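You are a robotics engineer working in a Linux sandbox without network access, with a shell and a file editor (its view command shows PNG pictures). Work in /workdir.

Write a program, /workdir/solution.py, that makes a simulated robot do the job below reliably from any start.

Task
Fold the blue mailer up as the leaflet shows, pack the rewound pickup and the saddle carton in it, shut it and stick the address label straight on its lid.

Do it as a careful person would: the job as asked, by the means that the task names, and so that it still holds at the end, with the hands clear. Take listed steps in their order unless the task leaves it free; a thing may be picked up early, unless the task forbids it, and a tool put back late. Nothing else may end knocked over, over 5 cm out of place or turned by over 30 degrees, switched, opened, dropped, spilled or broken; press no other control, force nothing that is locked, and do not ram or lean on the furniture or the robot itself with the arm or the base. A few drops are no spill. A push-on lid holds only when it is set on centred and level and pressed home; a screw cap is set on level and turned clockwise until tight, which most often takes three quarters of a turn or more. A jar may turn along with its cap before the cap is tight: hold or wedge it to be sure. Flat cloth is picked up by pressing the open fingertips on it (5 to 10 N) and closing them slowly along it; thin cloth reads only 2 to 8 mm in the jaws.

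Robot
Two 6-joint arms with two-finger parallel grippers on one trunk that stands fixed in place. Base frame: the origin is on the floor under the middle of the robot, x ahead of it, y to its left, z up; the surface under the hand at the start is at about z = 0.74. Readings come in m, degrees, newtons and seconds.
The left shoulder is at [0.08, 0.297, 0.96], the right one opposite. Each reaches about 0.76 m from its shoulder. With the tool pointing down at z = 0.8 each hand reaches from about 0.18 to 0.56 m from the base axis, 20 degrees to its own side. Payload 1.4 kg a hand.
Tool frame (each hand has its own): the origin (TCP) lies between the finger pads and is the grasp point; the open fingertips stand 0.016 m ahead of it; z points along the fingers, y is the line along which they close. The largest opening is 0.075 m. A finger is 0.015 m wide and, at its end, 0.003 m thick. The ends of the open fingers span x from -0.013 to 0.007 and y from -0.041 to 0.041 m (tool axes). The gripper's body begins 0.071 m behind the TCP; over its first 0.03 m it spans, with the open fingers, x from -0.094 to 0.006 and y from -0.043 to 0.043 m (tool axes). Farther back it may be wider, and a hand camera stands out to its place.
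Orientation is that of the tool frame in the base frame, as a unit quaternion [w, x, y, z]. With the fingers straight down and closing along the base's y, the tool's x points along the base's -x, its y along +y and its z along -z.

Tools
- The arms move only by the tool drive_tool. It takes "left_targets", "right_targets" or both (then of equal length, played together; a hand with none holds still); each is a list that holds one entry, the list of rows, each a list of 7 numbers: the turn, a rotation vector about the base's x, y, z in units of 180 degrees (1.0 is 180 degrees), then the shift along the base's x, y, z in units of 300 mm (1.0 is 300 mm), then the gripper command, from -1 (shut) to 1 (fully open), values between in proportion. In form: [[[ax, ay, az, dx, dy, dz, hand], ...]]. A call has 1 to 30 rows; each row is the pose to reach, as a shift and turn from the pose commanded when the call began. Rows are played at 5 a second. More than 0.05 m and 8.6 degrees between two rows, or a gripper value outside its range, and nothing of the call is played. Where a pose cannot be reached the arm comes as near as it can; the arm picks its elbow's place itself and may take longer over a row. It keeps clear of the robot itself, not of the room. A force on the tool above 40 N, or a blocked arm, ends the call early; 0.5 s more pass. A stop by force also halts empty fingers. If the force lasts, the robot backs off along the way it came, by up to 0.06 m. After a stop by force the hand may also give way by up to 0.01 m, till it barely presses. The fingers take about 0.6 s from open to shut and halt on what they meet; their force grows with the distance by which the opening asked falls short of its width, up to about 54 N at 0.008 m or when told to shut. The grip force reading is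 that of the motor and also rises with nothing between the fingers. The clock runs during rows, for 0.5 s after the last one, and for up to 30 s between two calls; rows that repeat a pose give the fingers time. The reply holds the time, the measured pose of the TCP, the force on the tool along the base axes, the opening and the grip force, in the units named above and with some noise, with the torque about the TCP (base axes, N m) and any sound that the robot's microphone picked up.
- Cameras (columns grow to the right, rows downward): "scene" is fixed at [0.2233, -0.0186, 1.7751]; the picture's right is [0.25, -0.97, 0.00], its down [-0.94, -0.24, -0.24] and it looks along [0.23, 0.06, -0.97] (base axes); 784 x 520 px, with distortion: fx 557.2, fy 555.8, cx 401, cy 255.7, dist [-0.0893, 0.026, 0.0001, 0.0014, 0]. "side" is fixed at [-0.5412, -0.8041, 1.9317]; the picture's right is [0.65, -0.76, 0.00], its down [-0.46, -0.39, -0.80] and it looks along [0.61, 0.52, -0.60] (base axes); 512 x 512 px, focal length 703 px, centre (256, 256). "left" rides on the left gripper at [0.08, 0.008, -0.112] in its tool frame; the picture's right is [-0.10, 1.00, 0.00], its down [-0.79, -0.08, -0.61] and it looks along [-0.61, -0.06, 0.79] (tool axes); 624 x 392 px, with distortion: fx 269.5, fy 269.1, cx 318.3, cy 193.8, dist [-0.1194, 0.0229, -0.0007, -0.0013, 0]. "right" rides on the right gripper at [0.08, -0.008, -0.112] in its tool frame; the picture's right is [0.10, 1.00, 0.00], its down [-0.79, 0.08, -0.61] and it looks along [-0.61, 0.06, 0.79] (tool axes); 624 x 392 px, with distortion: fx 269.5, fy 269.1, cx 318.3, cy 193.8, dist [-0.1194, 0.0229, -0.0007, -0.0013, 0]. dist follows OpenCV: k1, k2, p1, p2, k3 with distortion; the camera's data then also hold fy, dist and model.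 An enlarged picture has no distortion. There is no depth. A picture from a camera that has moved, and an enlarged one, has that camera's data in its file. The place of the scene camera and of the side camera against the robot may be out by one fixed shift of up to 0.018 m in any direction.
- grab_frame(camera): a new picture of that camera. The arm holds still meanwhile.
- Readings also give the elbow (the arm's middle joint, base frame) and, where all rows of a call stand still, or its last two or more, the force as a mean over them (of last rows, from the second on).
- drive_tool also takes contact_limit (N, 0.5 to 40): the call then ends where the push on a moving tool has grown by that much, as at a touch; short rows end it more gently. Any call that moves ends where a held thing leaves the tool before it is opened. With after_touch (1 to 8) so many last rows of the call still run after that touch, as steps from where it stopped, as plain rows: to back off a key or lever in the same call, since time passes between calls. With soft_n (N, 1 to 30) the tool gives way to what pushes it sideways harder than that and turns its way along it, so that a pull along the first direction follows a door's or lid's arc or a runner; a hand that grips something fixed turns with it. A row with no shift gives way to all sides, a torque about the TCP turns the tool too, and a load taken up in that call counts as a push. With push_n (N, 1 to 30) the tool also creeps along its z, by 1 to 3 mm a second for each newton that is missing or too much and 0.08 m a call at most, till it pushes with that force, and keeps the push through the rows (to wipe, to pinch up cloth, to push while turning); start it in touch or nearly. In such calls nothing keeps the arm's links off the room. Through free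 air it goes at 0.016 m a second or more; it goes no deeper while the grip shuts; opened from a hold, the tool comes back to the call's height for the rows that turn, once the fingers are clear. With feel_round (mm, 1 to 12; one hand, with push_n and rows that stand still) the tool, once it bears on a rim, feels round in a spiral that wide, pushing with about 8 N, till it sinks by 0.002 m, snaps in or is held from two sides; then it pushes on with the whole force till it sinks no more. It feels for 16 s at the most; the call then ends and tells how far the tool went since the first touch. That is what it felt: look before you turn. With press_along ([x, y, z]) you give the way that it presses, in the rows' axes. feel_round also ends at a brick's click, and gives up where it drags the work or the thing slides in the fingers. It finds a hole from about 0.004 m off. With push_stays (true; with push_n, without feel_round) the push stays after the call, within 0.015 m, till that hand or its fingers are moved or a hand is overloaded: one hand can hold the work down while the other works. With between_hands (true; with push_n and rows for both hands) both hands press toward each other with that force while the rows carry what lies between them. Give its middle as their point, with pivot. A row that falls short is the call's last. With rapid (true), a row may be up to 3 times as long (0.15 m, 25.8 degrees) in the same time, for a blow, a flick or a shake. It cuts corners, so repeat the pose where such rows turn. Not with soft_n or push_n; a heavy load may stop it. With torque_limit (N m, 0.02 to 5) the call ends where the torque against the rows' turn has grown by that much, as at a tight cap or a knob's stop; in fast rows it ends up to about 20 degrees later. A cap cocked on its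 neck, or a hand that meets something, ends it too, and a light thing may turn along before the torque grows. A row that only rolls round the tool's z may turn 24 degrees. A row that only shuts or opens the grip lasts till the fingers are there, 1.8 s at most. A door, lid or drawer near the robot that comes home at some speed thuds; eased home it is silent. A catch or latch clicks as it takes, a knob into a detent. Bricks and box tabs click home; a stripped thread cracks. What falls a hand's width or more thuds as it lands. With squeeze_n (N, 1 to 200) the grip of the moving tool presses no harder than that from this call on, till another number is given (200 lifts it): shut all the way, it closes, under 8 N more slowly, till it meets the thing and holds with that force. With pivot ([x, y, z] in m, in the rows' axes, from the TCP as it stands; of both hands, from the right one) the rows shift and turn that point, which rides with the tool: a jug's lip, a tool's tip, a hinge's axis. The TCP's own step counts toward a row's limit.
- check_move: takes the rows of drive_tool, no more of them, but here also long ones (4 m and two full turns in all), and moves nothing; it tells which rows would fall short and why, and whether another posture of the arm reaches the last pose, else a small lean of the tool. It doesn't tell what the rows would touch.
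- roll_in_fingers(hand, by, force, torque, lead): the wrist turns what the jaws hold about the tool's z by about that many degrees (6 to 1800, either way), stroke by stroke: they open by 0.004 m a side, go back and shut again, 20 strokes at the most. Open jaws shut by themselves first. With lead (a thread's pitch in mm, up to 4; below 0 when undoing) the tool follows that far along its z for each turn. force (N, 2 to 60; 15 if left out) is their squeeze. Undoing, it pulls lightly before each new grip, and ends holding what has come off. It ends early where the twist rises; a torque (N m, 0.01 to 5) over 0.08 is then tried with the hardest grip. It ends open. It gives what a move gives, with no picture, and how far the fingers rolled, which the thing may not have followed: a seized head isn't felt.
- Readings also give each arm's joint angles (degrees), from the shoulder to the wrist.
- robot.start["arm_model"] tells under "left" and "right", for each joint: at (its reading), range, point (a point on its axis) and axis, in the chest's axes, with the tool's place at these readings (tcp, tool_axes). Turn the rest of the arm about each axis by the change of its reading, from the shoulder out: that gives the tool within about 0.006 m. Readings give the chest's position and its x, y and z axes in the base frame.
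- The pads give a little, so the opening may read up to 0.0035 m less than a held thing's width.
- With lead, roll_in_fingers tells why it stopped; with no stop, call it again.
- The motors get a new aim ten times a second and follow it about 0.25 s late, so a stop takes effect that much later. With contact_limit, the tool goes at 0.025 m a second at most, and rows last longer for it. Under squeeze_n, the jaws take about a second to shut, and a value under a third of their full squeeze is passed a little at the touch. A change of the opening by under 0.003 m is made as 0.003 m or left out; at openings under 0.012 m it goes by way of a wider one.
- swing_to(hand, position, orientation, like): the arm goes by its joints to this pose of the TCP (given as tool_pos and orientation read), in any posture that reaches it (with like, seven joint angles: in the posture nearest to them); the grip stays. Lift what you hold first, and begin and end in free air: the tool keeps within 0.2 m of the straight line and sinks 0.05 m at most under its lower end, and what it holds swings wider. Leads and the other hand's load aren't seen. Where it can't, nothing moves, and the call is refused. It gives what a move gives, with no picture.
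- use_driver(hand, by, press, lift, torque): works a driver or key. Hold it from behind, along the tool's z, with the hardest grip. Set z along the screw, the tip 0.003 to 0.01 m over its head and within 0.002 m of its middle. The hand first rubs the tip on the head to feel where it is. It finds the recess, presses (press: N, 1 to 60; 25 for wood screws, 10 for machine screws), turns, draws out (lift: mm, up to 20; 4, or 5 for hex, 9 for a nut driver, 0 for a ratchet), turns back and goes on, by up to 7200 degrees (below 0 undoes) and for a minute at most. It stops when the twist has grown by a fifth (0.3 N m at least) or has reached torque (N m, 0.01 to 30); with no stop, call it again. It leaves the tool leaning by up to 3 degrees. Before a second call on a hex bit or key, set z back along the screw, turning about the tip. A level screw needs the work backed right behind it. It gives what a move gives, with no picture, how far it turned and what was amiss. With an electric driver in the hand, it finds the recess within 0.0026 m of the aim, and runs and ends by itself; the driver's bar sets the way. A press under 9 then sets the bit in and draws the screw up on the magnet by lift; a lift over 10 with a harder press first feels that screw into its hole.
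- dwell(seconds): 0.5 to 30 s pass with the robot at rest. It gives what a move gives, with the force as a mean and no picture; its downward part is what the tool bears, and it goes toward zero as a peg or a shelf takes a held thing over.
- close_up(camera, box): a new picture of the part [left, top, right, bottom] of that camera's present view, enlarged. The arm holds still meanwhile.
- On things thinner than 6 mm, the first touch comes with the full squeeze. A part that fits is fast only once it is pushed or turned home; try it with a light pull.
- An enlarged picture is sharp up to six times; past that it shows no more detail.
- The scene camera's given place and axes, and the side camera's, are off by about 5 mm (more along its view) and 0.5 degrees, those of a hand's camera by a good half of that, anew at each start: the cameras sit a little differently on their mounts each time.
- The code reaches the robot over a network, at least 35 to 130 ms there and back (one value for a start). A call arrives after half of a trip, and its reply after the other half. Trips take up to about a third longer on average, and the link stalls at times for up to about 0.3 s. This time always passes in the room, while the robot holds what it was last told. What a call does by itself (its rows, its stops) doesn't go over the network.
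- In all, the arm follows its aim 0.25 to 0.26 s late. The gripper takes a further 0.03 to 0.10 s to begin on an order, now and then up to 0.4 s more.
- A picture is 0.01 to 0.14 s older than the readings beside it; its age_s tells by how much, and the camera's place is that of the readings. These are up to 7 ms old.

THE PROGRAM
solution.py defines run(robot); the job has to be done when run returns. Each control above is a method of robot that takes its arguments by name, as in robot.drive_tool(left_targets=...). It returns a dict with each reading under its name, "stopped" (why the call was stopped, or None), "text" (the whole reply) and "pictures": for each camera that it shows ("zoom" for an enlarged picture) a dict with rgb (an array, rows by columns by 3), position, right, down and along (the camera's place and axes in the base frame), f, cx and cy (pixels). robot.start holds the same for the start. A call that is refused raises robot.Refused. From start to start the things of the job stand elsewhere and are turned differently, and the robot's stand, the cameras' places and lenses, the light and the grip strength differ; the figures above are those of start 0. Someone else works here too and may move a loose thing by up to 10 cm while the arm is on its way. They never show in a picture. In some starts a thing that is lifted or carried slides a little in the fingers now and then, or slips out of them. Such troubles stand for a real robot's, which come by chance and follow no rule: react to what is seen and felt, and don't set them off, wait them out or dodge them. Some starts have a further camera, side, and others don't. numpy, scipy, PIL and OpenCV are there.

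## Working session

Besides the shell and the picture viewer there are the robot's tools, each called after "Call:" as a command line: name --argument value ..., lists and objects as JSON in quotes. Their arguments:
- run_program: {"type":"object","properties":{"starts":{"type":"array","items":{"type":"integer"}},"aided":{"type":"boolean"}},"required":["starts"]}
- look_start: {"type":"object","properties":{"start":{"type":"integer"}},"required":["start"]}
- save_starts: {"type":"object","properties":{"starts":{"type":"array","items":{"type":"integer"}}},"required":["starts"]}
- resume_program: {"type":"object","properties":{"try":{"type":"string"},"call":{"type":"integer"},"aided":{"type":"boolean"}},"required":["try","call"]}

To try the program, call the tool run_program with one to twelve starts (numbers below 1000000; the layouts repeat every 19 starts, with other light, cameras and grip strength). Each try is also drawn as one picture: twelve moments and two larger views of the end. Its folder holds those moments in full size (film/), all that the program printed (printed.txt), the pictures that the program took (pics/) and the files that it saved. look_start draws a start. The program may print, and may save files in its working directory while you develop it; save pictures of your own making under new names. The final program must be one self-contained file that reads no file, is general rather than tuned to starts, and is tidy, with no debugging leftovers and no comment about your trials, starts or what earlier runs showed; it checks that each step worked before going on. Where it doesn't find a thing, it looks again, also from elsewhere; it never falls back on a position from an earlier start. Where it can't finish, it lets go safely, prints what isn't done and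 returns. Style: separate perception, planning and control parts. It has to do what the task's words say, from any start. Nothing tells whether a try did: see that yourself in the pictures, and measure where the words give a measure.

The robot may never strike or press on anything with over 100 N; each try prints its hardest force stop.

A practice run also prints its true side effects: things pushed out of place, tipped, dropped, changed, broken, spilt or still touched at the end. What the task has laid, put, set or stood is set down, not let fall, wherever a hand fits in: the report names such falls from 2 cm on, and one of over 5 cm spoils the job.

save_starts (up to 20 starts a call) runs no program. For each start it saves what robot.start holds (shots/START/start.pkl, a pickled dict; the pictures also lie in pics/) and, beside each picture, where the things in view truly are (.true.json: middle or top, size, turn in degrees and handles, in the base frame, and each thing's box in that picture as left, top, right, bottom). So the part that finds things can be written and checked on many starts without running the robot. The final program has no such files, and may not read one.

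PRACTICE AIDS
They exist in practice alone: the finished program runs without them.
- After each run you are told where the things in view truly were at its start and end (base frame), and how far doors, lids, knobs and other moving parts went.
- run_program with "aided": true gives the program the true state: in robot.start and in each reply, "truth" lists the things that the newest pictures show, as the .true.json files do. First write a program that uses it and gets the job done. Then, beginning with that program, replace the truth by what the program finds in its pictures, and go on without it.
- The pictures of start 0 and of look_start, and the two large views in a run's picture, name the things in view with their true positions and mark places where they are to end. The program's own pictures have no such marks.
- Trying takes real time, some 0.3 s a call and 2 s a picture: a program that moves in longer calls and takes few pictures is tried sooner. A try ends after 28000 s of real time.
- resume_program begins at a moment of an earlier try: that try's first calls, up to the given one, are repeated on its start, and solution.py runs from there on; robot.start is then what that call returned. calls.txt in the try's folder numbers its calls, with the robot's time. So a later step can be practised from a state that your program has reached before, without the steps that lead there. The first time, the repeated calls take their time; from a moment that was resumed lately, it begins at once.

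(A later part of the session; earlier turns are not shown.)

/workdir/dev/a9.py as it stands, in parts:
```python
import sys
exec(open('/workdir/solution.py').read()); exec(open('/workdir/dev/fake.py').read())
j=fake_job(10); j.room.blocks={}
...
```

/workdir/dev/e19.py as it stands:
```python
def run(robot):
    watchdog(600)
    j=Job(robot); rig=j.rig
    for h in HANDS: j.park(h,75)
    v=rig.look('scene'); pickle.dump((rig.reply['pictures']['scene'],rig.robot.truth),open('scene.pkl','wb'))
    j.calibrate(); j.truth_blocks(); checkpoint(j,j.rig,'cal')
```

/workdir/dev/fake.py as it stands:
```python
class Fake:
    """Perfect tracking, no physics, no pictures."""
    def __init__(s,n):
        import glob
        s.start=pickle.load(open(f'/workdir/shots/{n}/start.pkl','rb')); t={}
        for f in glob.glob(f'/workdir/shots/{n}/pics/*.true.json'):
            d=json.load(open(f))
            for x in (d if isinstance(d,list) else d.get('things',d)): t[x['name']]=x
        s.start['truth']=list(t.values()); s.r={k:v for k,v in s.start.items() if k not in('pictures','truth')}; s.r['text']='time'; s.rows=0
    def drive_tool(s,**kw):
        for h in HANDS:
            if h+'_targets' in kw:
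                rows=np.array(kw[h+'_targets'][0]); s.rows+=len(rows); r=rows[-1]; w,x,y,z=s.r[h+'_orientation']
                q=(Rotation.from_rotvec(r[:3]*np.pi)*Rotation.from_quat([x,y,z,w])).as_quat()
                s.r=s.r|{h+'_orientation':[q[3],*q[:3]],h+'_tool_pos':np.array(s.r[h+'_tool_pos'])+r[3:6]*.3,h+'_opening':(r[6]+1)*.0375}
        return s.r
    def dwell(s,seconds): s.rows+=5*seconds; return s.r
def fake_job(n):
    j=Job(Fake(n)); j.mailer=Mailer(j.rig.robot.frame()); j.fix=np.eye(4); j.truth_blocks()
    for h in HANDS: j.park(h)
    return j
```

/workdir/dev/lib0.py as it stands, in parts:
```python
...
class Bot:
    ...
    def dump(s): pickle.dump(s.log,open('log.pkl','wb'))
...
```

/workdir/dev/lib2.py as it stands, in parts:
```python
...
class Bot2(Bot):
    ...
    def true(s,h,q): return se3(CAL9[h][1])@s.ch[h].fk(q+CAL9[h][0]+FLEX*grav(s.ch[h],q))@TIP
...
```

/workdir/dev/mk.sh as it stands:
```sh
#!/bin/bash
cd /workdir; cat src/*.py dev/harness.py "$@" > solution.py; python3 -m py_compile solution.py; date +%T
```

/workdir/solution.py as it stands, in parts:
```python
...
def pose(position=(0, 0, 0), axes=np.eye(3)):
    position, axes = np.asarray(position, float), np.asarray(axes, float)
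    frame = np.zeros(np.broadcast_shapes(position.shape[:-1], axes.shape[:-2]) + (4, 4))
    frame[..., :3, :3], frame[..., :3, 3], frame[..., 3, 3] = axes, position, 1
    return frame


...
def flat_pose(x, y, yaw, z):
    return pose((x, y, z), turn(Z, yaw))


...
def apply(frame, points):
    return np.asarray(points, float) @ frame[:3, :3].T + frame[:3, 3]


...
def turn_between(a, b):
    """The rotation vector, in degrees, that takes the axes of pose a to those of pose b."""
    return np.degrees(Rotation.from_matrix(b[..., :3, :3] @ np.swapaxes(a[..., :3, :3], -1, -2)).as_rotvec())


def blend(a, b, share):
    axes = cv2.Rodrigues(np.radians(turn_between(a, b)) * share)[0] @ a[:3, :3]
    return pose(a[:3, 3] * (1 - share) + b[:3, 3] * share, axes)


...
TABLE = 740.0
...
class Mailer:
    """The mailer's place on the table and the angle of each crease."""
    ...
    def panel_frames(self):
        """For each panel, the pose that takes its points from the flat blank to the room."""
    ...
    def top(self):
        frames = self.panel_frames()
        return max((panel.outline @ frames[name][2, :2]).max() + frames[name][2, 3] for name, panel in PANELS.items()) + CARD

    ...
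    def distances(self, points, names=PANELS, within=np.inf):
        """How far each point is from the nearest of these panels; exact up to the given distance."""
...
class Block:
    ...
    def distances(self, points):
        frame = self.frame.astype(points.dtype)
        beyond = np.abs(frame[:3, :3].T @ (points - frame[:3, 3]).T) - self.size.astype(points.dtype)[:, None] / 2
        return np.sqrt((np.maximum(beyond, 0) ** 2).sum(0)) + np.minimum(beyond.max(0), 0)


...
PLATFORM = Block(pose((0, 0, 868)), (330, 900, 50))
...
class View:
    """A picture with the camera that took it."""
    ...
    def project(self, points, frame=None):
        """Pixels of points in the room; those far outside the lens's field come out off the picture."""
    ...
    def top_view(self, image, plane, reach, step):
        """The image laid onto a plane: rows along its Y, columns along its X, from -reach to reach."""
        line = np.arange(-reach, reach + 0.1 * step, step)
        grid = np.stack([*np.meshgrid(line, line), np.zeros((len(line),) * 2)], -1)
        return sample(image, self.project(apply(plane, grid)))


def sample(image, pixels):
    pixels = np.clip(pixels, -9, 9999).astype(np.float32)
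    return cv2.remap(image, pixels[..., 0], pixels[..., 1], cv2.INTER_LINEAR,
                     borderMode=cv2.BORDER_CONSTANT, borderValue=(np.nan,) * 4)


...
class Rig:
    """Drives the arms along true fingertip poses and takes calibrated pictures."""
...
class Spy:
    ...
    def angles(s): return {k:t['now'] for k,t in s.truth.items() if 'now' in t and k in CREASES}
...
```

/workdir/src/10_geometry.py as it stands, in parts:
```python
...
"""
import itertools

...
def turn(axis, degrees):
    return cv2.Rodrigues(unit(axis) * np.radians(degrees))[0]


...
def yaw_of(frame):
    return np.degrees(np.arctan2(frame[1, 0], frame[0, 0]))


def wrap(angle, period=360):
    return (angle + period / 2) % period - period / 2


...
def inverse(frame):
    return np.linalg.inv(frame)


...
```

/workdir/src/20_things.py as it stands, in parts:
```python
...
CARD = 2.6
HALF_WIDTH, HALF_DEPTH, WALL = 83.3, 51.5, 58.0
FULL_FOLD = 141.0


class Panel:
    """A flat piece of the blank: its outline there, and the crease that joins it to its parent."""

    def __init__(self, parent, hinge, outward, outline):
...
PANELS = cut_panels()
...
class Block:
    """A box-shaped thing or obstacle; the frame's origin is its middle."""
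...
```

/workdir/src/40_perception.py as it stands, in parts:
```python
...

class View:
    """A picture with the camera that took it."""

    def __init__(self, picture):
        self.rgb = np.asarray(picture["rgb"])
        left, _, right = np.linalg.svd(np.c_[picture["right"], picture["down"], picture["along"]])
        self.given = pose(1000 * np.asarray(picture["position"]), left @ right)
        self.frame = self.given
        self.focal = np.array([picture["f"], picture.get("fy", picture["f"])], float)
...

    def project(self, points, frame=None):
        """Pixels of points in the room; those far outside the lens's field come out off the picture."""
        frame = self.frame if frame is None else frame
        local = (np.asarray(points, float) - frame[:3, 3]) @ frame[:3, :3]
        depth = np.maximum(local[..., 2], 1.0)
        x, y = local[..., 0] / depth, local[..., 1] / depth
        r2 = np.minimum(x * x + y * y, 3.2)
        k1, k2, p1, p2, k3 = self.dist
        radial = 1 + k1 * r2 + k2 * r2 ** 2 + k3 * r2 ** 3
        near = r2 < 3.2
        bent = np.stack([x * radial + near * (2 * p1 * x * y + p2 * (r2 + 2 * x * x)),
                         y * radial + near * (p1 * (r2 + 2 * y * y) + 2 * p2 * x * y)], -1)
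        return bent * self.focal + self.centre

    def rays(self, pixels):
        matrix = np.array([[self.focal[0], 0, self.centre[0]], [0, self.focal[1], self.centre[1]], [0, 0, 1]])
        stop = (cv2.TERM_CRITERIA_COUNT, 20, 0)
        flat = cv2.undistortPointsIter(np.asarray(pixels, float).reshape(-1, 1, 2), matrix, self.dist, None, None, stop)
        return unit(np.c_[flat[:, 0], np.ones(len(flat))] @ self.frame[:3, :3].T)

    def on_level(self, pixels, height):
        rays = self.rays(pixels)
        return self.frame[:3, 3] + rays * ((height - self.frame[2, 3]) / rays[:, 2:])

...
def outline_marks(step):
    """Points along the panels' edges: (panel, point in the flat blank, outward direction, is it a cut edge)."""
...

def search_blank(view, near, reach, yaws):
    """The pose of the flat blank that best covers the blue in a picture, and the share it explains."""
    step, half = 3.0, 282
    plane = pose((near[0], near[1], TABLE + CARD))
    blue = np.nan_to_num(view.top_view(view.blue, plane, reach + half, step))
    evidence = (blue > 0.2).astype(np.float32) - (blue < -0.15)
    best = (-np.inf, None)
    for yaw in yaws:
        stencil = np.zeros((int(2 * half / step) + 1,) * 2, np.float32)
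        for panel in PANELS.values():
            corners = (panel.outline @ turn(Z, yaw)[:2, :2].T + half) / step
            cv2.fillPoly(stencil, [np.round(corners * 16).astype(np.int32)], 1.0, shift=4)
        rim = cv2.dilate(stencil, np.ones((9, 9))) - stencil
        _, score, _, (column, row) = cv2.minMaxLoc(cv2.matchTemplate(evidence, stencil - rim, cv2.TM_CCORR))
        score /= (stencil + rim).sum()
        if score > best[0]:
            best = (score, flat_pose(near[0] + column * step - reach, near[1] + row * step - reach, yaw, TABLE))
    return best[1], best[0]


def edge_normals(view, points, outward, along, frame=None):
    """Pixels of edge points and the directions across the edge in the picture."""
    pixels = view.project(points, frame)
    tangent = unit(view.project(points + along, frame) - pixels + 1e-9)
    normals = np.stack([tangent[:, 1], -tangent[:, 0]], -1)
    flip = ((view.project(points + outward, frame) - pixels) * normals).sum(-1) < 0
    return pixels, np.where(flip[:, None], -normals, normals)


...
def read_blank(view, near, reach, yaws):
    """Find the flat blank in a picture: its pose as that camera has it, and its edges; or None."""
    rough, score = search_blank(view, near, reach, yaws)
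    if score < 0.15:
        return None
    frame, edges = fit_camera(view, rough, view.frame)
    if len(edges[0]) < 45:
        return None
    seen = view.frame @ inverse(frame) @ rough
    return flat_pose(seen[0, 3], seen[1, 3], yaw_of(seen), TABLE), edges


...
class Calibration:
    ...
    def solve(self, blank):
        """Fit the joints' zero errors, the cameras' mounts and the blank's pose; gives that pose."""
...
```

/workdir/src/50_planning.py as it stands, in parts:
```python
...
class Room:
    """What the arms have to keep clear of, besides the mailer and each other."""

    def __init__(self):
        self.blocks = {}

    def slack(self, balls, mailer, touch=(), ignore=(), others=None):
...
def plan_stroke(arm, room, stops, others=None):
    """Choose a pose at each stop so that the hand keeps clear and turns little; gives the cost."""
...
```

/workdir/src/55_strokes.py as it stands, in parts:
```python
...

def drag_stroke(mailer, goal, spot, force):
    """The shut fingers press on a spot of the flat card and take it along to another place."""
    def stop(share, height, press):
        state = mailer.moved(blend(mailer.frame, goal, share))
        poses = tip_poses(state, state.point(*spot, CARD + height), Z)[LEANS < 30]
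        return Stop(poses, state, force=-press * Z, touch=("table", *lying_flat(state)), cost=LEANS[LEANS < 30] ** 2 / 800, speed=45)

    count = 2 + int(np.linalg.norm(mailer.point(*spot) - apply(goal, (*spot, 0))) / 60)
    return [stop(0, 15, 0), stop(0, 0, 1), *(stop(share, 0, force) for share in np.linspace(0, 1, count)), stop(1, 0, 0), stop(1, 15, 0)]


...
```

View /workdir/start0/pics/000_scene.png

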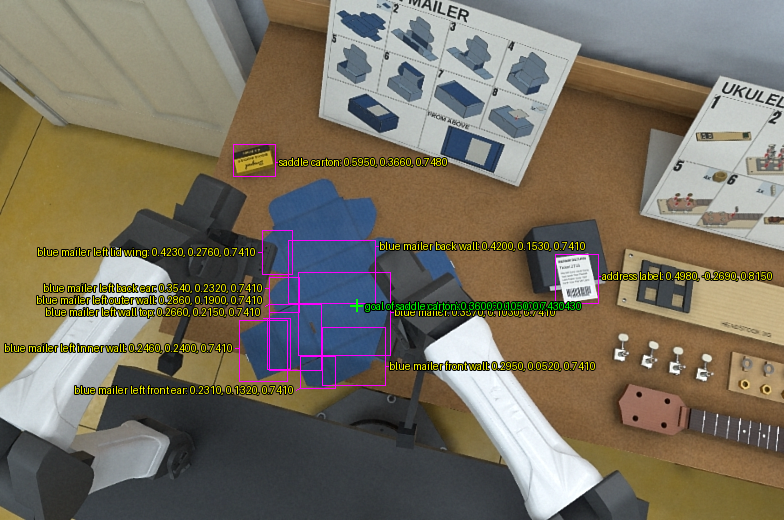

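```bash
cd /workdir && python3 -c "
import pickle,numpy as np
L=pickle.load(open('dev/layouts.pkl','rb'))
print(type(L))
for k in (range(len(L)) if isinstance(L,list) else L):
    d=L[k]
    print(k, d if len(str(d))<400 else {n:(np.round(np.array(t['centre'][:2])*1000).astype(int).tolist(),t.get('yaw')) for n,t in d.items() if n in('blue mailer','rewound pickup','saddle carton','label feeder','address label')})
"; ls runs | tail -20
```

```text
<class 'dict'>
0 {'blue mailer': array([357., 103., -51.]), 'rewound pickup': array([ 392.,  374., -167.]), 'saddle carton': array([595., 366., 119.]), 'address label': array([ 498., -269.,  -68.])}
1 {'blue mailer': array([305., -59., -92.]), 'rewound pickup': array([241., 216., -56.]), 'saddle carton': array([501., 115.,  38.]), 'address label': array([ 454., -279.,  -86.])}
2 {'blue mailer': array([294.,  69., -58.]), 'rewound pickup': array([482., 354., -13.]), 'saddle carton': array([517., 279., 140.]), 'address label': array([ 398., -275.,  -72.])}
3 {'blue mailer': array([ 355., -138.,  -66.]), 'rewound pickup': array([290., 150., 126.]), 'saddle carton': array([476., 147.,  41.]), 'address label': array([ 341., -446.,  -94.])}
4 {'blue mailer': array([249., -65., -64.]), 'rewound pickup': array([ 239.,  236., -141.]), 'saddle carton': array([410., 232., 154.]), 'address label': array([ 377., -342.,  -82.])}
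5 {'blue mailer': array([334., 133., -96.]), 'rewound pickup': array([461., 262., -91.]), 'saddle carton': array([584., 284., -14.]), 'address label': array([ 502., -212.,  -93.])}
6 {'blue mailer': array([ 386., -112.,  -69.]), 'rewound pickup': array([363., 195.,  -5.]), 'saddle carton': array([483., 137., -30.]), 'address label': array([ 448., -360., -127.])}
7 {'blue mailer': array([234., -15., -70.]), 'rewound pickup': array([356., 325.,  11.]), 'saddle carton': array([ 481.,  313., -137.]), 'address label': array([ 423., -294.,  -74.])}
8 {'blue mailer': array([258., -54., -79.]), 'rewound pickup': array([235., 252.,  64.]), 'saddle carton': array([ 401.,  166., -123.]), 'address label': array([ 431., -236.,  -83.])}
9 {'blue mailer': array([ 307.,   11., -108.]), 'rewound pickup': array([335., 272., 177.]), 'saddle carton': array([468., 183.,  98.]), 'address label': array([ 476., -243., -107.])}
10 {'blue mailer': array([ 341., -142.,  -83.]), 'rewound pickup': array([349., 169., 118.]), 'saddle carton': array([472., 221.,   7.]), 'address label': array([ 416., -404., -108.])}
11 {'blue mailer': array([ 271., -125.,  -92.]), 'rewound pickup': array([ 471.,   79., -150.]), 'saddle carton': array([316., 155.,  56.]), 'address label': array([ 349., -418.,  -95.])}
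12 {'blue mailer': array([ 347.,  -46., -111.]), 'rewound pickup': array([390., 183.,   9.]), 'saddle carton': array([258., 172., 164.]), 'address label': array([ 451., -280., -110.])}
13 {'blue mailer': array([ 339.,  -41., -117.]), 'rewound pickup': array([551.,  29., 177.]), 'saddle carton': array([540., 128.,  42.]), 'address label': array([ 531., -350.,  -70.])}
14 {'blue mailer': array([ 235.,  -54., -108.]), 'rewound pickup': array([215., 170.,  -7.]), 'saddle carton': array([446., 203.,  12.]), 'address label': array([ 396., -363.,  -69.])}
15 {'blue mailer': array([312.,  57., -84.]), 'rewound pickup': array([512., 257., 128.]), 'saddle carton': array([ 447.,  356., -176.]), 'address label': array([ 431., -232.,  -78.])}
16 {'blue mailer': array([361., -71., -62.]), 'rewound pickup': array([ 431.,  227., -179.]), 'saddle carton': array([318., 274., -17.]), 'address label': array([ 531., -311.,  -76.])}
17 {'blue mailer': array([ 303.,  -25., -128.]), 'rewound pickup': array([489., 219.,  11.]), 'saddle carton': array([ 533.,  124., -135.]), 'address label': array([ 324., -438.,  -97.])}
18 {'blue mailer': array([257., -76., -87.]), 'rewound pickup': array([213., 219., -90.]), 'saddle carton': array([500., 197.,  83.]), 'address label': array([ 420., -252., -108.])}
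017_start10
018_start10
019_start10
020_start10
021_start10
022_start10
023_start10
024_start10
025_start10
026_start10
027_start0
027_start1
027_start2
027_start3
027_start4
027_start5
027_start6
027_start7
027_start8
027_start9
```

```bash
cd /workdir && cat > dev/v1.py <<'E'
import sys
exec(open('/workdir/solution.py').read())
ims=[]
for n in range(10):
    pic,truth=pickle.load(open(f'runs/027_start{n}/scene.pkl','rb')); v=View(pic)
    xs=np.arange(800,80,-2.5); ys=np.arange(600,-600,-2.5)
    g=np.stack([*np.meshgrid(xs,ys,indexing='ij'),np.full((len(xs),len(ys)),TABLE)],-1)
    im=np.nan_to_num(sample(v.rgb.astype(np.float32),v.project(g))).astype(np.uint8).copy()
    for x in range(100,800,100): cv2.line(im,(0,int((800-x)/2.5)),(6,int((800-x)/2.5)),(255,255,255))
    for y in range(-500,600,100): cv2.line(im,(int((600-y)/2.5),0),(int((600-y)/2.5),12 if y==0 else 6),(255,0,0))
    cv2.putText(im,str(n),(5,25),0,.8,(255,255,0),2); ims.append(im)
ims+=[0*ims[0]]*2
cv2.imwrite('/tmp/top.png',np.vstack([np.hstack(ims[i:i+3]) for i in range(0,12,3)])[:,:,::-1])
E
python3 dev/v1.py
```

```text
(no output)
```

View /tmp/top.png

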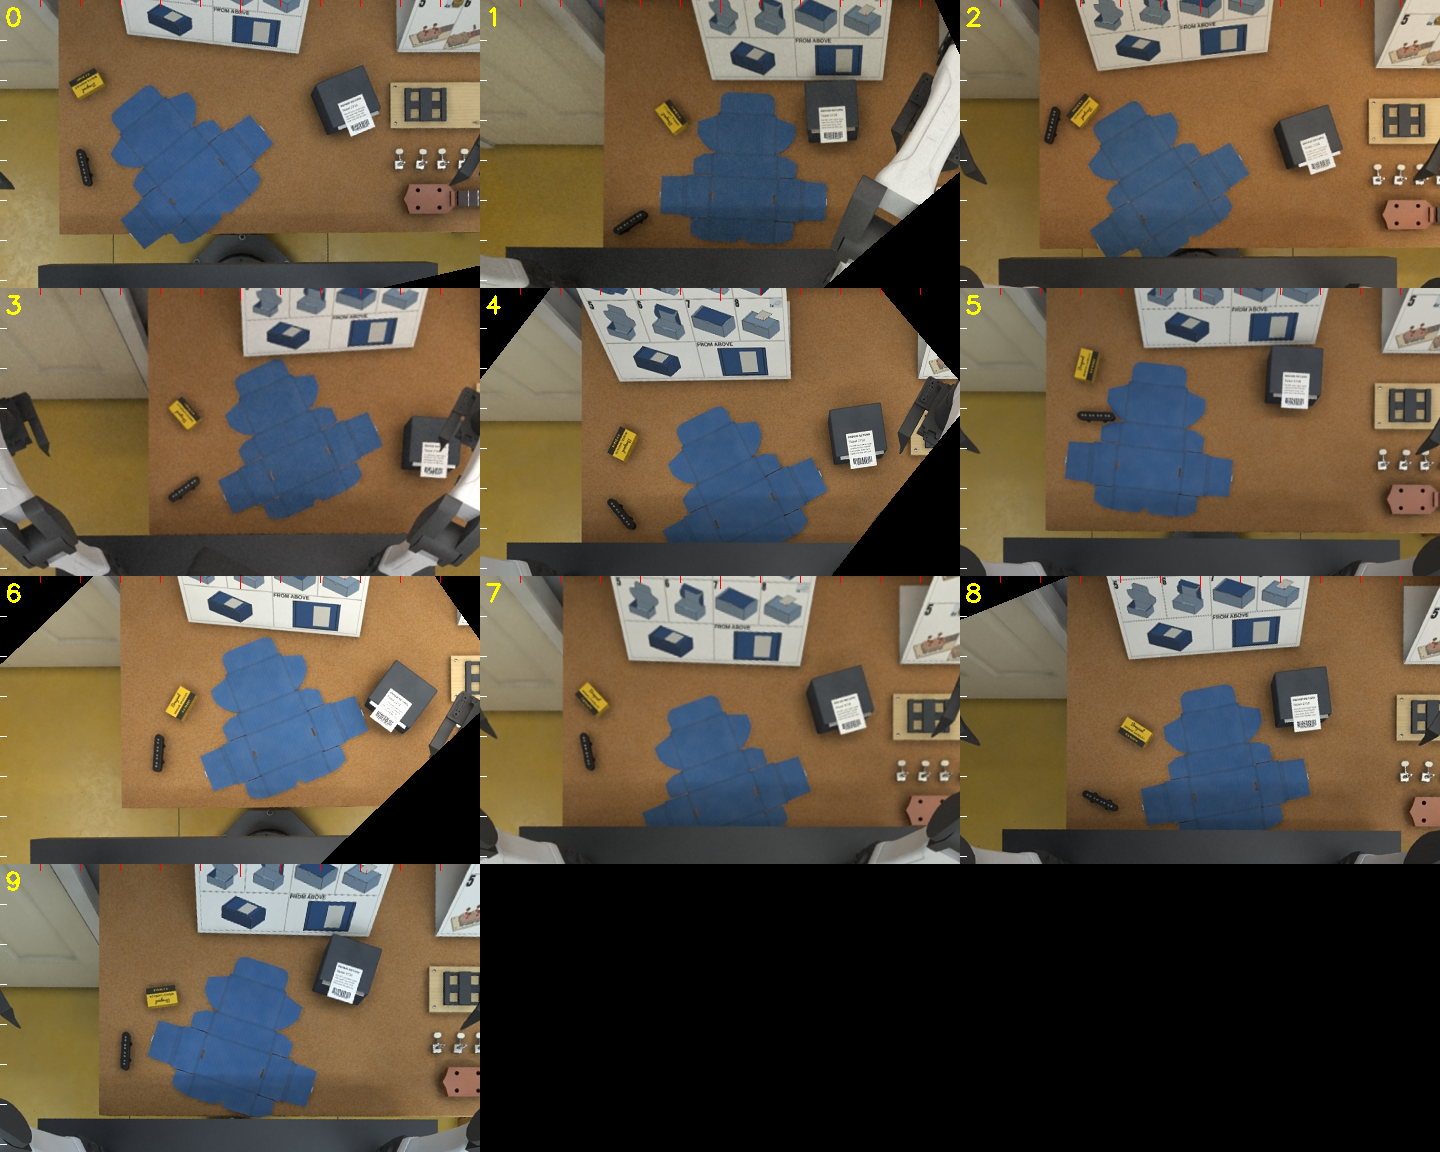

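```bash
cd /workdir && cat > dev/v2.py <<'E'
import sys
exec(open('/workdir/solution.py').read())
np.set_printoptions(precision=2)
for n in range(10):
    pic,T=pickle.load(open(f'runs/027_start{n}/scene.pkl','rb')); v=View(pic)
    m=T['blue mailer']['centre']
    patch=v.top_view(v.smooth,pose((m[0]*1000+60,m[1]*1000,TABLE)),250,5).reshape(-1,3); warm=patch[patch[:,2]<0.75*patch[:,0]]; ref=np.median(warm,0)
    L=np.log(v.smooth/ref); F=np.dstack([L[...,0],L[...,1]-L[...,0],L[...,2]-L[...,0]]).astype(np.float32)
    w=np.log(warm/ref); o=f'{n} ref{ref.round()} sd{np.percentile(np.abs(w[:,1:]-w[:,:1]),80,axis=0)}'
    def at(name,x,y,z):
        t=T[name]; p=apply(flat_pose(t['centre'][0]*1000,t['centre'][1]*1000,t['yaw'],0),(x,y,z)); return sample(F,v.project(p[None,None]))[0,0]
    o+=f" blue{at('blue mailer',0,0,742)} pick{at('rewound pickup',6,0,756)} cart{at('saddle carton',28,-8,757)}{at('saddle carton',28,16,757)} lab{at('address label',15,0,815)} feed{at('address label',0,70,815)} floor{sample(F,v.project(np.array([[[300,520,740.]]])))[0,0]}"
    print(o)
print([ (k,T[k]) for k in T if k in('rewound pickup','saddle carton','address label','label feeder')]); print(list(T))
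E
python3 dev/v2.py
```

```text
0 ref[138. 106.  70.] sd[0.02 0.04] blue[-0.8   0.72  1.53] pick[-0.74  0.02  0.08] cart[-0.18  0.12 -0.2 ][ 0.26  0.11 -0.43] lab[0.36 0.28 0.7 ] feed[-0.69  0.35  0.84] floor[0.18 0.15 0.18]
1 ref[117.  86.  52.] sd[0.03 0.08] blue[-0.76  0.7   1.5 ] pick[-1.09  0.28  0.69] cart[-0.14  0.12 -0.27][ 0.45  0.11 -0.76] lab[0.47 0.28 0.72] feed[-0.63  0.34  0.85] floor[ 0.09  0.09 -0.34]
2 ref[146. 103.  61.] sd[0.03 0.05] blue[-0.76  0.68  1.48] pick[-1.11  0.02  0.08] cart[ 0.3   0.11 -0.64][-0.15  0.05 -0.39] lab[0.43 0.31 0.77] feed[-0.53  0.33  0.84] floor[-0.08  0.14  0.06]
3 ref[137.  99.  63.] sd[0.02 0.06] blue[-0.79  0.7   1.49] pick[-0.88  0.27  0.65] cart[ 0.4   0.1  -0.64][-0.19  0.   -0.13] lab[0.56 0.3  0.72] feed[-0.64  0.35  0.84] floor[ 0.05  0.11 -0.08]
4 ref[143. 107.  69.] sd[0.01 0.04] blue[-0.97  0.69  1.46] pick[-1.31  0.22  0.55] cart[ 0.22  0.12 -0.45][ 0.3   0.11 -0.57] lab[0.48 0.3  0.71] feed[-0.68  0.37  0.86] floor[ 0.02  0.1  -0.21]
5 ref[130.  98.  63.] sd[0.03 0.05] blue[-0.7   0.66  1.47] pick[-0.3   0.02  0.08] cart[-0.24  0.12 -0.27][ 0.28  0.11 -0.49] lab[0.57 0.29 0.72] feed[-0.62  0.34  0.85] floor[0.12 0.13 0.05]
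6 ref[174. 132.  84.] sd[0.03 0.05] blue[-0.77  0.69  1.47] pick[-1.16  0.26  0.67] cart[-0.69  0.1   0.24][ 0.28  0.08 -0.48] lab[0.31 0.28 0.72] feed[-0.56  0.33  0.83] floor[ 0.    0.09 -0.18]
7 ref[144. 107.  68.] sd[0.01 0.04] blue[-1.    0.69  1.46] pick[-1.15  0.26  0.65] cart[-0.15  0.1  -0.38][ 0.28  0.1  -0.62] lab[0.39 0.3  0.71] feed[-0.7   0.35  0.86] floor[ 0.03  0.1  -0.1 ]
8 ref[136. 103.  67.] sd[0.02 0.06] blue[-0.95  0.68  1.47] pick[-1.38  0.27  0.64] cart[-0.89  0.26  0.65][ 0.44  0.1  -0.68] lab[0.46 0.3  0.71] feed[-0.64  0.36  0.85] floor[-0.14  0.09 -0.29]
9 ref[135. 107.  72.] sd[0.02 0.05] blue[-0.79  0.71  1.52] pick[-0.78  0.06  0.15] cart[-0.48  0.14 -0.1 ][ 0.07  0.09 -0.74] lab[0.39 0.29 0.72] feed[-0.72  0.36  0.87] floor[ 0.02  0.11 -0.11]
[('rewound pickup', {'name': 'rewound pickup', 'centre': [0.335, 0.272, 0.748], 'size': [0.092, 0.019, 0.016], 'yaw': 177.0, 'tilt': 0, 'foot_top_z': [0.74, 0.756]}), ('saddle carton', {'name': 'saddle carton', 'centre': [0.468, 0.183, 0.748], 'size': [0.072, 0.044, 0.017], 'yaw': 98.0, 'tilt': 0, 'foot_top_z': [0.74, 0.757]}), ('address label', {'name': 'address label', 'centre': [0.476, -0.243, 0.815], 'size': [0.06, 0.08, 0.0], 'yaw': -107.0, 'tilt': 0, 'foot_top_z': [0.815, 0.816]}), ('label feeder', {'name': 'label feeder', 'centre': [0.517, -0.256, 0.777], 'size': [0.12, 0.118, 0.075], 'yaw': -107.0, 'tilt': 0, 'foot_top_z': [0.74, 0.815]})]
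['blue mailer', 'rewound pickup', 'inside', 'saddle carton', 'address label', 'left top', 'left inner', 'right back ear', 'right outer', 'left outer', 'right top', 'right inner', 'left back ear', 'back', 'left front ear', 'right wing', 'right front ear', 'lid', 'front', 'machine head', 'label feeder', 'ukulele neck', 'bush nut', 'bush washer']
```

```bash
cd /workdir && cp -r src /tmp/src_bak1 && python3 - <<'E'
import re
p='src/40_perception.py'; s=open(p).read()
s=s.replace('''    def project(self, points, frame=None):''','''    @functools.cached_property
    def colours(self):
        """Which pixels show each of the colours that matter, judged against the table's own colour."""
        rows, columns = np.nonzero(self.blue[::8, ::8] < -0.15)
        nearest = np.argsort(np.linalg.norm(self.on_level(8 * np.c_[columns, rows], TABLE) - WORK_AREA, axis=1))[:400]
        table = np.median(self.smooth[8 * rows[nearest], 8 * columns[nearest]], 0) if len(rows) > 9 else (140, 105, 68)
        red, green, blue = np.moveaxis(np.log(self.smooth / table), -1, 0)
        green, blue = green - red, blue - red
        colours = {"table": (np.abs(green) < 0.07) & (np.abs(blue) < 0.2) & (red > -0.65),
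                   "blue": green > 0.5,
                   "white": (red > 0.05) & (blue > 0.4) & (green < 0.5),
                   "dark": (green < 0.5) & ((red < -0.75) | ((red < -0.3) & (blue > 0.35))),
                   "yellow": (green > 0.03) & (blue < -0.33)}
        colours["print"] = colours["dark"] | colours["yellow"]
        return {name: mask.astype(np.float32) for name, mask in colours.items()}

    def project(self, points, frame=None):''')
s=s.replace('''    def rays(self, pixels):
''','''    def rays(self, pixels):
        if not len(pixels):
            return np.zeros((0, 3))
''')
s=s.replace('''class View:''','''WORK_AREA = np.array([400, -50, TABLE])


class View:''')
a=s.index('def search_blank'); b=s.index('def edge_normals')
s=s[:a]+'''def box_corners(size, middle=(0, 0, 0)):
    return np.array(list(itertools.product((-0.5, 0.5), repeat=3))) * size + middle


FIGURES = {
    "blank": [("blue", np.c_[panel.outline, np.full(len(panel.outline), CARD)]) for panel in PANELS.values()],
    "pickup": [("dark", box_corners(SIZES["pickup"], (0, 0, 8)))],
    "carton": [("print", box_corners(SIZES["carton"], (0, 0, 8.5))), ("yellow", box_corners((60, 14, 0), (0, 0, 17)))],
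    "feeder": [("dark", box_corners(SIZES["feeder"], (0, 0, 37.5))), ("white", box_corners(SIZES["label"], LABEL_ON_FEEDER))],
    "leaflet": [("white", box_corners((430, 60, 0), (0, 30, 0)) @ turn(X, LEAFLET_SLOPE).T)],
}


def search_figure(view, name, near, reach, yaws, step=3.0):
    """The pose on the table at which a thing's colours best match a picture, and the share that matches."""
    figure, eye, near = FIGURES[name], view.frame[:3, 3], np.asarray(near)[:2]

    def shadow(points, yaw):
        rays = apply(flat_pose(*near, yaw, TABLE), points) - eye
        return (eye + rays * (TABLE - eye[2]) / rays[:, 2:])[:, :2] - near

    shadows = [[shadow(points, yaw) for _, points in figure] for yaw in yaws]
    half = int(max(np.abs(part).max() for parts in shadows for part in parts) / step + 14 / step) + 1
    reach = step * int(reach / step)
    names = sorted({colour for colour, _ in figure})
    seen = {colour: np.nan_to_num(view.top_view(view.colours[colour], pose((*near, TABLE)), reach + half * step, step))
            for colour in names + ["table"]}
    evidence = [seen[colour] - seen["table"] for colour in names] + [seen["table"] - np.max([seen[c] for c in names], 0)]
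    best = (-np.inf, None)
    for yaw, parts in zip(yaws, shadows):
        paint = np.zeros((2 * half + 1,) * 2, np.uint8)
        for (colour, _), part in zip(figure, parts):
            corners = np.round((part / step + half) * 16).astype(np.int32)
            cv2.fillConvexPoly(paint, cv2.convexHull(corners), names.index(colour) + 1, shift=4)
        paint[(cv2.dilate(paint, np.ones((2 * int(9 / step) + 1,) * 2)) > 0) & (paint == 0)] = len(evidence)
        scores = sum(cv2.matchTemplate(image, (paint == i + 1).astype(np.float32), cv2.TM_CCORR) for i, image in enumerate(evidence))
        _, score, _, (column, row) = cv2.minMaxLoc(scores / np.count_nonzero(paint))
        if score > best[0]:
            best = (score, flat_pose(near[0] + column * step - reach, near[1] + row * step - reach, yaw, TABLE))
    return best[1], best[0]


def find_figure(view, name, near, reach, yaws):
    """Search for a thing, then settle its pose finely; None if nothing in the picture is like it."""
    frame, score = search_figure(view, name, near, reach, yaws)
    for reach, yaws, step in ((21, np.arange(-8, 9, 2), 1.5), (4, np.arange(-2, 2.1, 0.5), 0.7)):
        frame, score = search_figure(view, name, frame[:2, 3], reach, yaw_of(frame) + yaws, step)
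    print(name, round(score, 2), end=" ")
    return frame if score > 0.4 else None


def table_edges(view):
    """How near to the robot (x) and how far to the left (y) the table is seen to reach."""
    line = np.arange(-500, 501, 2.5)
    top = np.nan_to_num(view.top_view(view.colours["table"] + view.colours["blue"], pose(WORK_AREA), 500, 2.5))
    along_y, along_x = top[:, np.abs(line) < 140].mean(1), top[np.abs(line) < 260].mean(0)
    return WORK_AREA[0] + line[np.argmax(along_x > 0.6)], WORK_AREA[1] + line[::-1][np.argmax(along_y[::-1] > 0.6)]


'''+s[b:]
s=s.replace('rough, score = search_blank(view, near, reach, yaws)','rough, score = search_figure(view, "blank", near, reach, yaws)')
s=s.replace('np.arange(-500, 501, 2.5)','np.arange(-600, 601, 2.5)').replace('pose(WORK_AREA), 500, 2.5','pose(WORK_AREA), 600, 2.5')
open(p,'w').write(s)
p='src/10_geometry.py'; s=open(p).read(); s=s.replace('import itertools','import functools\nimport itertools'); open(p,'w').write(s)
p='src/20_things.py'; s=open(p).read()
s=s.replace('''FULL_FOLD = 141.0
''','''FULL_FOLD = 141.0
SIZES = {"pickup": (92, 19, 16), "carton": (72, 44, 17), "feeder": (120, 118, 75), "label": (60, 80, 0)}
ITEMS = ("pickup", "carton")
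LABEL_ON_FEEDER = (0, -42.7, 75)
LEAFLET_SLOPE = 58.0
''')
s=s.rstrip('\n')+'''


def obstacle(name, frame):
    """The block that a thing fills, from its pose on the table."""
    if name == "leaflet":
        return Block(frame @ pose(axes=turn(X, LEAFLET_SLOPE)) @ pose((0, 151, -60)), (440, 302, 120))
    if name == "feeder":
        return Block(frame @ pose((0, -12, 37.5)), (120, 142, 75))
    return Block(frame @ pose((0, 0, SIZES[name][2] / 2)), SIZES[name])


'''
open(p,'w').write(s)
E
dev/mk.sh dev/cal.py dev/e19.py
cat > dev/v3.py <<'E'
import sys
exec(open('/workdir/solution.py').read())
ims=[]
for n in range(10):
    pic,T=pickle.load(open(f'runs/027_start{n}/scene.pkl','rb')); v=View(pic); t=time.time()
    tp=lambda k: flat_pose(T[k]['centre'][0]*1000,T[k]['centre'][1]*1000,T[k]['yaw'],TABLE)
    blank,_=read_blank(v,(330,0),240,np.arange(-150,-29,3)); v.frame=tp('blue mailer')@inverse(blank)@v.frame
    ex,ey=table_edges(v); o=f'| {n} edges {ex} {ey}'
    F={'leaflet':find_figure(v,'leaflet',(660,0),220,np.arange(-110,-69,3)),'feeder':find_figure(v,'feeder',(450,-330),220,np.arange(-150,-29,6)),
       'carton':find_figure(v,'carton',(400,ey-230),240,np.arange(0,180,10)),'pickup':find_figure(v,'pickup',(400,ey-230),240,np.arange(0,180,8))}
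    for k,tk in (('feeder','label feeder'),('carton','saddle carton'),('pickup','rewound pickup')):
        if tk in T and F[k] is not None: d=inverse(tp(tk))@F[k]; o+=f' {k[0]}{d[:2,3]}{wrap(yaw_of(d),180):.1f}'
    print(o,F['leaflet'][:2,3],yaw_of(F['leaflet']),round(time.time()-t,1))
E
python3 dev/v3.py
```

```text
21:38:57
leaflet 0.52 feeder 0.88 carton 0.79 pickup 0.85 | 0 edges 230.0 450.0 c[  4.7 -10.4]1.0 p[-4.9 -8.6]-0.5 [702.  63.] -96.50000000000001 1.4
leaflet 0.55 feeder 0.81 carton 0.8 pickup 0.86 | 1 edges 185.0 292.5 f[-1.   7.1]0.0 c[5.5 4.2]0.5 p[-2.7  1.8]-0.5 [ 786.8 -204.7] -94.5 1.3
leaflet 0.52 feeder 0.88 carton 0.78 pickup 0.86 | 2 edges 182.5 395.0 f[2.8 2. ]0.0 c[ 1.2 -4.9]-0.5 p[0.9 5.5]-0.5 [645.   36.8] -83.5 1.3
leaflet 0.54 feeder 0.79 carton 0.75 pickup 0.84 | 3 edges 182.5 240.0 f[3.6 2. ]-1.5 c[ 3.3 -0.5]-1.0 p[ 0.  -1.6]-0.5 [ 632.3 -211.5] -87.5 1.3
leaflet 0.55 feeder 0.88 carton 0.79 pickup 0.88 | 4 edges 175.0 345.0 f[2.2 2.7]0.0 c[-1.5 -6.6]0.5 p[-5.7 -2.7]0.0 [576.  36.] -89.5 1.3
leaflet 0.54 feeder 0.84 carton 0.71 pickup 0.66 | 5 edges 182.5 392.5 f[0.3 6.2]-0.0 c[4.2 7.2]0.0 p[-1.   2.8]-2.0 [812.9 -99.7] -92.5 1.4
leaflet 0.54 feeder 0.87 carton 0.71 pickup 0.85 | 6 edges 230.0 297.5 f[0.8 5.6]-0.5 c[1.1 7.8]0.5 p[2.  5.4]1.0 [672.8 -87.8] -95.5 1.3
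leaflet 0.53 feeder 0.87 carton 0.75 pickup 0.83 | 7 edges 177.5 392.5 f[5.  6.6]0.0 c[-8.2  2.2]2.0 p[3.4 4.1]0.5 [581.3  15.1] -91.5 1.5
leaflet 0.54 feeder 0.87 carton 0.75 pickup 0.82 | 8 edges 167.5 342.5 f[1.5 5.4]0.0 c[-4.6  2. ]0.5 p[2.  2.7]-1.0 [606.  -23.9] -85.0 1.6
leaflet 0.54 feeder 0.82 carton 0.77 pickup 0.85 | 9 edges 182.5 342.5 f[3.1 6.8]-0.5 c[ 0.6 -6.4]0.5 p[-6.3 -3.5]0.0 [ 799.5 -177.7] -91.5 1.7
```

```bash
cd /workdir && python3 - <<'E'
p='src/40_perception.py'; s=open(p).read()
s=s.replace('''        colours["print"] = colours["dark"] | colours["yellow"]
''','''        colours |= {"print": colours["dark"] | colours["yellow"], "paper": (blue > 0.4) & ~colours["dark"]}
''')
s=s.replace('"leaflet": [("white", box_corners((430, 60, 0), (0, 30, 0))','"leaflet": [("paper", box_corners((430, 50, 0), (0, 25, 0))')
open(p,'w').write(s)
E
dev/mk.sh dev/cal.py dev/e19.py; python3 dev/v3.py | cut -c1-15,48-200
```

```text
21:39:24
leaflet 0.64 fe5 | 0 edges 230.0 450.0 c[  4.7 -10.4]1.0 p[-4.9 -8.6]-0.5 [702.   63.7] -96.50000000000001 1.3
leaflet 0.64 fe | 1 edges 185.0 292.5 f[-1.   7.1]0.0 c[5.5 4.2]0.5 p[-2.7  1.8]-0.5 [ 603.1 -187.5] -89.5 1.3
leaflet 0.64 fe6 | 2 edges 182.5 395.0 f[2.8 2. ]0.0 c[ 1.2 -4.9]-0.5 p[0.9 5.5]-0.5 [644.3  37.5] -83.5 1.3
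leaflet 0.64 fe4 | 3 edges 182.5 240.0 f[3.6 2. ]-1.5 c[ 3.3 -0.5]-1.0 p[ 0.  -1.6]-0.5 [ 632.3 -211.5] -87.0 1.2
leaflet 0.68 fe8 | 4 edges 175.0 345.0 f[2.2 2.7]0.0 c[-1.5 -6.6]0.5 p[-5.7 -2.7]0.0 [576.  36.] -89.0 1.3
leaflet 0.63 fe6 | 5 edges 182.5 392.5 f[0.3 6.2]-0.0 c[4.2 7.2]0.0 p[-1.   2.8]-2.0 [643.6 -63.9] -88.0 1.4
leaflet 0.65 fe5 | 6 edges 230.0 297.5 f[0.8 5.6]-0.5 c[1.1 7.8]0.5 p[2.  5.4]1.0 [672.8 -87.7] -95.5 1.4
leaflet 0.66 fe3 | 7 edges 177.5 392.5 f[5.  6.6]0.0 c[-8.2  2.2]2.0 p[3.4 4.1]0.5 [580.6  15.8] -91.5 1.2
leaflet 0.66 fe2 | 8 edges 167.5 342.5 f[1.5 5.4]0.0 c[-4.6  2. ]0.5 p[2.  2.7]-1.0 [605.3 -23.9] -85.0 1.2
leaflet 0.67 fe5 | 9 edges 182.5 342.5 f[3.1 6.8]-0.5 c[ 0.6 -6.4]0.5 p[-6.3 -3.5]0.0 [ 631.5 -117.7] -91.5 1.2
```

```bash
cd /workdir && sed -i '/print(name, round(score, 2), end=" ")/d' src/40_perception.py && cat > src/57_places.py <<'E'
# ======================================================================================
# Planning: which way to do a step, and where the mailer has to lie for it
# ======================================================================================

class Way:
    """One way to do a step: the hand, what speaks against it, and how its strokes follow from the mailer."""

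    def __init__(self, hand, cost, maker, *details):
        self.hand, self.cost, self.maker, self.details = hand, cost, maker, details

    def strokes(self, mailer):
        return self.maker(mailer, *self.details)


def best_way(arms, room, mailer, ways, others=None):
    """The cheapest way that works: (cost, way, its strokes with their poses chosen)."""
    best = (np.inf, None, None)
    for way in sorted(ways, key=lambda way: way.cost):
        if way.cost < best[0]:
            strokes = way.strokes(mailer)
            cost = way.cost + plan_stroke(arms[way.hand], room, sum(strokes, []), others)
            best = (cost, way, strokes) if cost < best[0] else best
    return best


CARD_MARKS = [(name, point) for name, point, _, _ in outline_marks(14)]


def card_points(mailer):
    """Points along the edges of all panels, in the mailer's own frame."""
    frames = mailer.moved(np.eye(4)).panel_frames()
    return np.array([apply(frames[name], point) for name, point in CARD_MARKS])


def clear_places(room, mailer, movable):
    """Poses on the table to which the mailer can slide without touching anything but the movable things."""
    places = np.array([flat_pose(x, y, yaw, TABLE) for x in range(260, 441, 20) for y in range(-180, 181, 20)
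                       for yaw in range(-130, -49, 10)])
    needed = np.array([(x, y, 0, 1) for x in (-135, 135) for y in (-100, 100)]).T
    corners = places @ needed
    places = places[(corners[:, 0].min(1) > room.near_edge - 25) & (corners[:, 1].max(1) < room.left_edge - 10)]
    points = card_points(mailer)
    blocks = [block for name, block in room.blocks.items() if name not in movable] + [PLATFORM]

    def gap(frames):
        moved = (points @ np.swapaxes(frames[:, :3, :3], 1, 2) + frames[:, None, :3, 3]).reshape(-1, 3).astype(np.float32)
        return np.array([block.distances(moved).reshape(len(frames), -1).min(1) for block in blocks]).T

    now = gap(mailer.frame[None])
    for share in (1, 0.75, 0.5, 0.25):
        if len(places):
            least = 14 if share == 1 else np.minimum(now, 10) - 1
            places = places[(gap(np.array([blend(mailer.frame, place, share) for place in places])) > least).all(1)]
    return places


def joint_costs(arm, stops, shifts):
    """For each shift of a stroke, a first guess at its cost from the joints' limits alone."""
    costs = np.zeros(len(shifts))
    for stop in stops[::-3]:
        left = np.flatnonzero(np.isfinite(costs))
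        poses = stop.poses[np.argsort(stop.cost)[:60]]
        slack = arm.solve(shifts[left, None] @ poses)[1].max(1)
        costs[left] = np.maximum(costs[left], np.where(slack < 5, np.inf, np.maximum(20 - slack, 0) ** 2 / 100))
    return costs


def find_place(arms, room, mailer, ways, movable=()):
    """Where the mailer lies best for one of the ways: (cost, pose)."""
    places = clear_places(room, mailer, movable)
    if not len(places):
        return np.inf, None
    shifts = places @ inverse(mailer.frame)
    travel = np.linalg.norm(places[:, :2, 3] - mailer.frame[:2, 3], axis=1) / 150
    travel += np.abs(turn_between(mailer.frame, places)[:, 2]) / 50
    guesses = np.array([way.cost + joint_costs(arms[way.hand], sum(way.strokes(mailer), []), shifts) + travel for way in ways])
    free = room.without(movable)
    found = []
    for _ in range(250):
        i, k = np.unravel_index(guesses.argmin(), guesses.shape)
        if not np.isfinite(guesses[i, k]) or len(found) > 7:
            break
        cost = best_way(arms, free, mailer.moved(places[k]), [ways[i]])[0]
        alike = np.linalg.norm((places - places[k])[:, :2, 3], axis=1) + np.abs(turn_between(places, places[k])[:, 2]) * 2 < 45
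        guesses[i] += 0.25 + 0.5 * alike
        guesses[:, alike] += 0.1
        guesses[i, k] = np.inf
        if np.isfinite(cost):
            found.append((cost + travel[k], k))
    return (min(found)[0], places[min(found)[1]]) if found else (np.inf, None)


E
python3 - <<'E'
p='src/50_planning.py'; s=open(p).read()
s=s.replace('''    def __init__(self):
        self.blocks = {}
''','''    def __init__(self, blocks=(), near_edge=0.0, left_edge=np.inf):
        self.blocks, self.near_edge, self.left_edge = dict(blocks), near_edge, left_edge

    def without(self, names):
        return Room({name: block for name, block in self.blocks.items() if name not in names}, self.near_edge, self.left_edge)
''')
open(p,'w').write(s)
p='src/55_strokes.py'; s=open(p).read()
s=s.replace('''def drag_stroke(''','''def raise_ways(wall):
    return [Way(hand, (110 - top) / 6 + (slope - 42) / 15 + (tip[0] - 97) / 10, raise_stroke, wall, hand, top, tip, slope, slant, -1)
            for hand in HANDS for top in (110, 100) for tip in ((97, 78), (105, 88)) for slope in (45, 58) for slant in (24, 31, 38)]


def regrip_ways(mailer, wall):
    return [Way(hand, ahead / 6 + (tip[0] - 97) / 10 + mailer.angles[f"{hand} {wall} ear"] / 20,
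                regrip_stroke, wall, hand, 143, tip, ahead, slant, 1)
            for hand in HANDS for tip in ((105, 88), (112, 85)) for ahead in (0, 8) for slant in (45, 52, 60)]


def drag_stroke(''')
open(p,'w').write(s)
E
cat > dev/sv.py <<'E'
# dev: survey of all layouts from truth (+leaflet/edges by pictures where known)
def layout_room(n):
    R=pickle.load(open('/workdir/dev/rooms.pkl','rb'))[n]
    return Room({k:obstacle(k,F) for k,F in R['things'].items()},*R['edges']),Mailer(R['mailer'])
E
cat > dev/v4.py <<'E'
import sys,glob
exec(open('/workdir/solution.py').read())
R={}
for n in range(19):
    st=pickle.load(open(f'shots/{n}/start.pkl','rb')); T={}
    for f in glob.glob(f'shots/{n}/pics/*.true.json'):
        d=json.load(open(f))
        for x in (d if isinstance(d,list) else d.get('things',d)): T[x['name']]=x
    v=View(st['pictures']['scene'])
    if n<10: v=View(pickle.load(open(f'runs/027_start{n}/scene.pkl','rb'))[0])
    L=pickle.load(open('dev/layouts.pkl','rb'))[n]; tp=lambda k: flat_pose(*L[k],TABLE)
    th={'leaflet':find_figure(v,'leaflet',(660,0),220,np.arange(-110,-69,3)),'feeder':tp('address label')@pose((0,42.7,0)),'carton':tp('saddle carton'),'pickup':tp('rewound pickup')}
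    e=table_edges(v); R[n]=dict(things=th,edges=e,mailer=tp('blue mailer')); print(n,e,th['leaflet'][:2,3],round(yaw_of(th['leaflet'])))
pickle.dump(R,open('dev/rooms.pkl','wb'))
E
dev/mk.sh dev/cal.py dev/e19.py; python3 dev/v4.py
```

```text
21:40:35
0 (np.float64(220.0), np.float64(452.5)) [689.3  69. ] -96
1 (np.float64(182.5), np.float64(290.0)) [ 599.3 -192. ] -90
2 (np.float64(182.5), np.float64(400.0)) [645.8  45. ] -84
3 (np.float64(187.5), np.float64(230.0)) [ 639.  -219.8] -87
4 (np.float64(167.5), np.float64(345.0)) [568.6  37.5] -89
5 (np.float64(192.5), np.float64(385.0)) [654.  -72.7] -88
6 (np.float64(222.5), np.float64(297.5)) [666. -84.] -95
7 (np.float64(177.5), np.float64(392.5)) [580.5  15. ] -92
8 (np.float64(170.0), np.float64(335.0)) [607.5 -33.7] -86
9 (np.float64(172.5), np.float64(352.5)) [ 623.2 -107.2] -91
10 (np.float64(185.0), np.float64(302.5)) [648.8  20.2] -97
11 (np.float64(167.5), np.float64(127.5)) [ 608.2 -142.4] -87
12 (np.float64(182.5), np.float64(82.5)) [651.8 -62.9] -91
13 (np.float64(227.5), np.float64(95.0)) [ 702.  -123.7] -91
14 (np.float64(167.5), np.float64(222.5)) [842.9  28.3] -90
15 (np.float64(160.0), np.float64(295.0)) [612.8 -24.7] -90
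16 (np.float64(222.5), np.float64(247.5)) [666.  -41.3] -88
17 (np.float64(177.5), np.float64(255.0)) [ 637.5 -120. ] -90
18 (np.float64(165.0), np.float64(337.5)) [625.5  -3. ] -89
```

```bash
cd /workdir && python3 - <<'E'
import pickle,numpy as np
R=pickle.load(open('dev/rooms.pkl','rb'))
for n,r in R.items():
    r['edges']=(r['edges'][0],max(r['edges'][1],max(r['things'][k][1,3] for k in('carton','pickup'))+55))
R[14]['things']['leaflet'][0,3]=590
pickle.dump(R,open('dev/rooms.pkl','wb'))
E
cat > dev/b1.py <<'E'
import sys
exec(open('/workdir/solution.py').read()); exec(open('/workdir/dev/fake.py').read()); exec(open('/workdir/dev/sv.py').read())
arms=Rig(Fake(10)).arms
for n in map(int,sys.argv[1:]):
    room,m=layout_room(n); o=f'{n}:'; t=time.time()
    for wall,kind in (('back',1),('back',3),('front',1),('front',3)):
        ways=raise_ways(wall) if kind==1 else regrip_ways(m,wall)
        c,w,st=best_way(arms,room,m,ways); tag='stay'
        if c>5:
            for mov in ((),('pickup',),('carton',),ITEMS):
                c2,F=find_place(arms,room,m,ways,mov)
                if F is not None: break
            if F is None and not np.isfinite(c): o+=' NONE'; break
            if F is not None and c2<c:
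                room=room.without(mov); m=m.moved(F); c,w,st=best_way(arms,room,m,ways); tag=f'{F[0,3]:.0f},{F[1,3]:.0f},{yaw_of(F):.0f}'+''.join('-'+k[0] for k in mov)
        o+=f' | {tag} {w.hand[0]} {c:.1f} {str(w.details[2:]).replace(" ","")}'; m=st[-1][-1].mailer
    print(o,f'{time.time()-t:.0f}s',flush=True)
E
(timeout 560 python3 dev/b1.py 0 1 2 3 4 5 6 7 8 9 > /tmp/o1 2>&1 &  timeout 560 python3 dev/b1.py 10 11 12 13 14 15 16 17 18 > /tmp/o2 2>&1; wait); cat /tmp/o1 /tmp/o2
```

```text
0: NONE 65s
1: NONE 60s
2: NONE 63s
3: NONE 62s
4: NONE 68s
5: NONE 66s
6: NONE 68s
7: NONE 70s
10: NONE 65s
11: NONE 58s
12: NONE 48s
13: NONE 45s
14: NONE 65s
15: NONE 69s
16: NONE 68s
17: NONE 73s
18: NONE 65s
```

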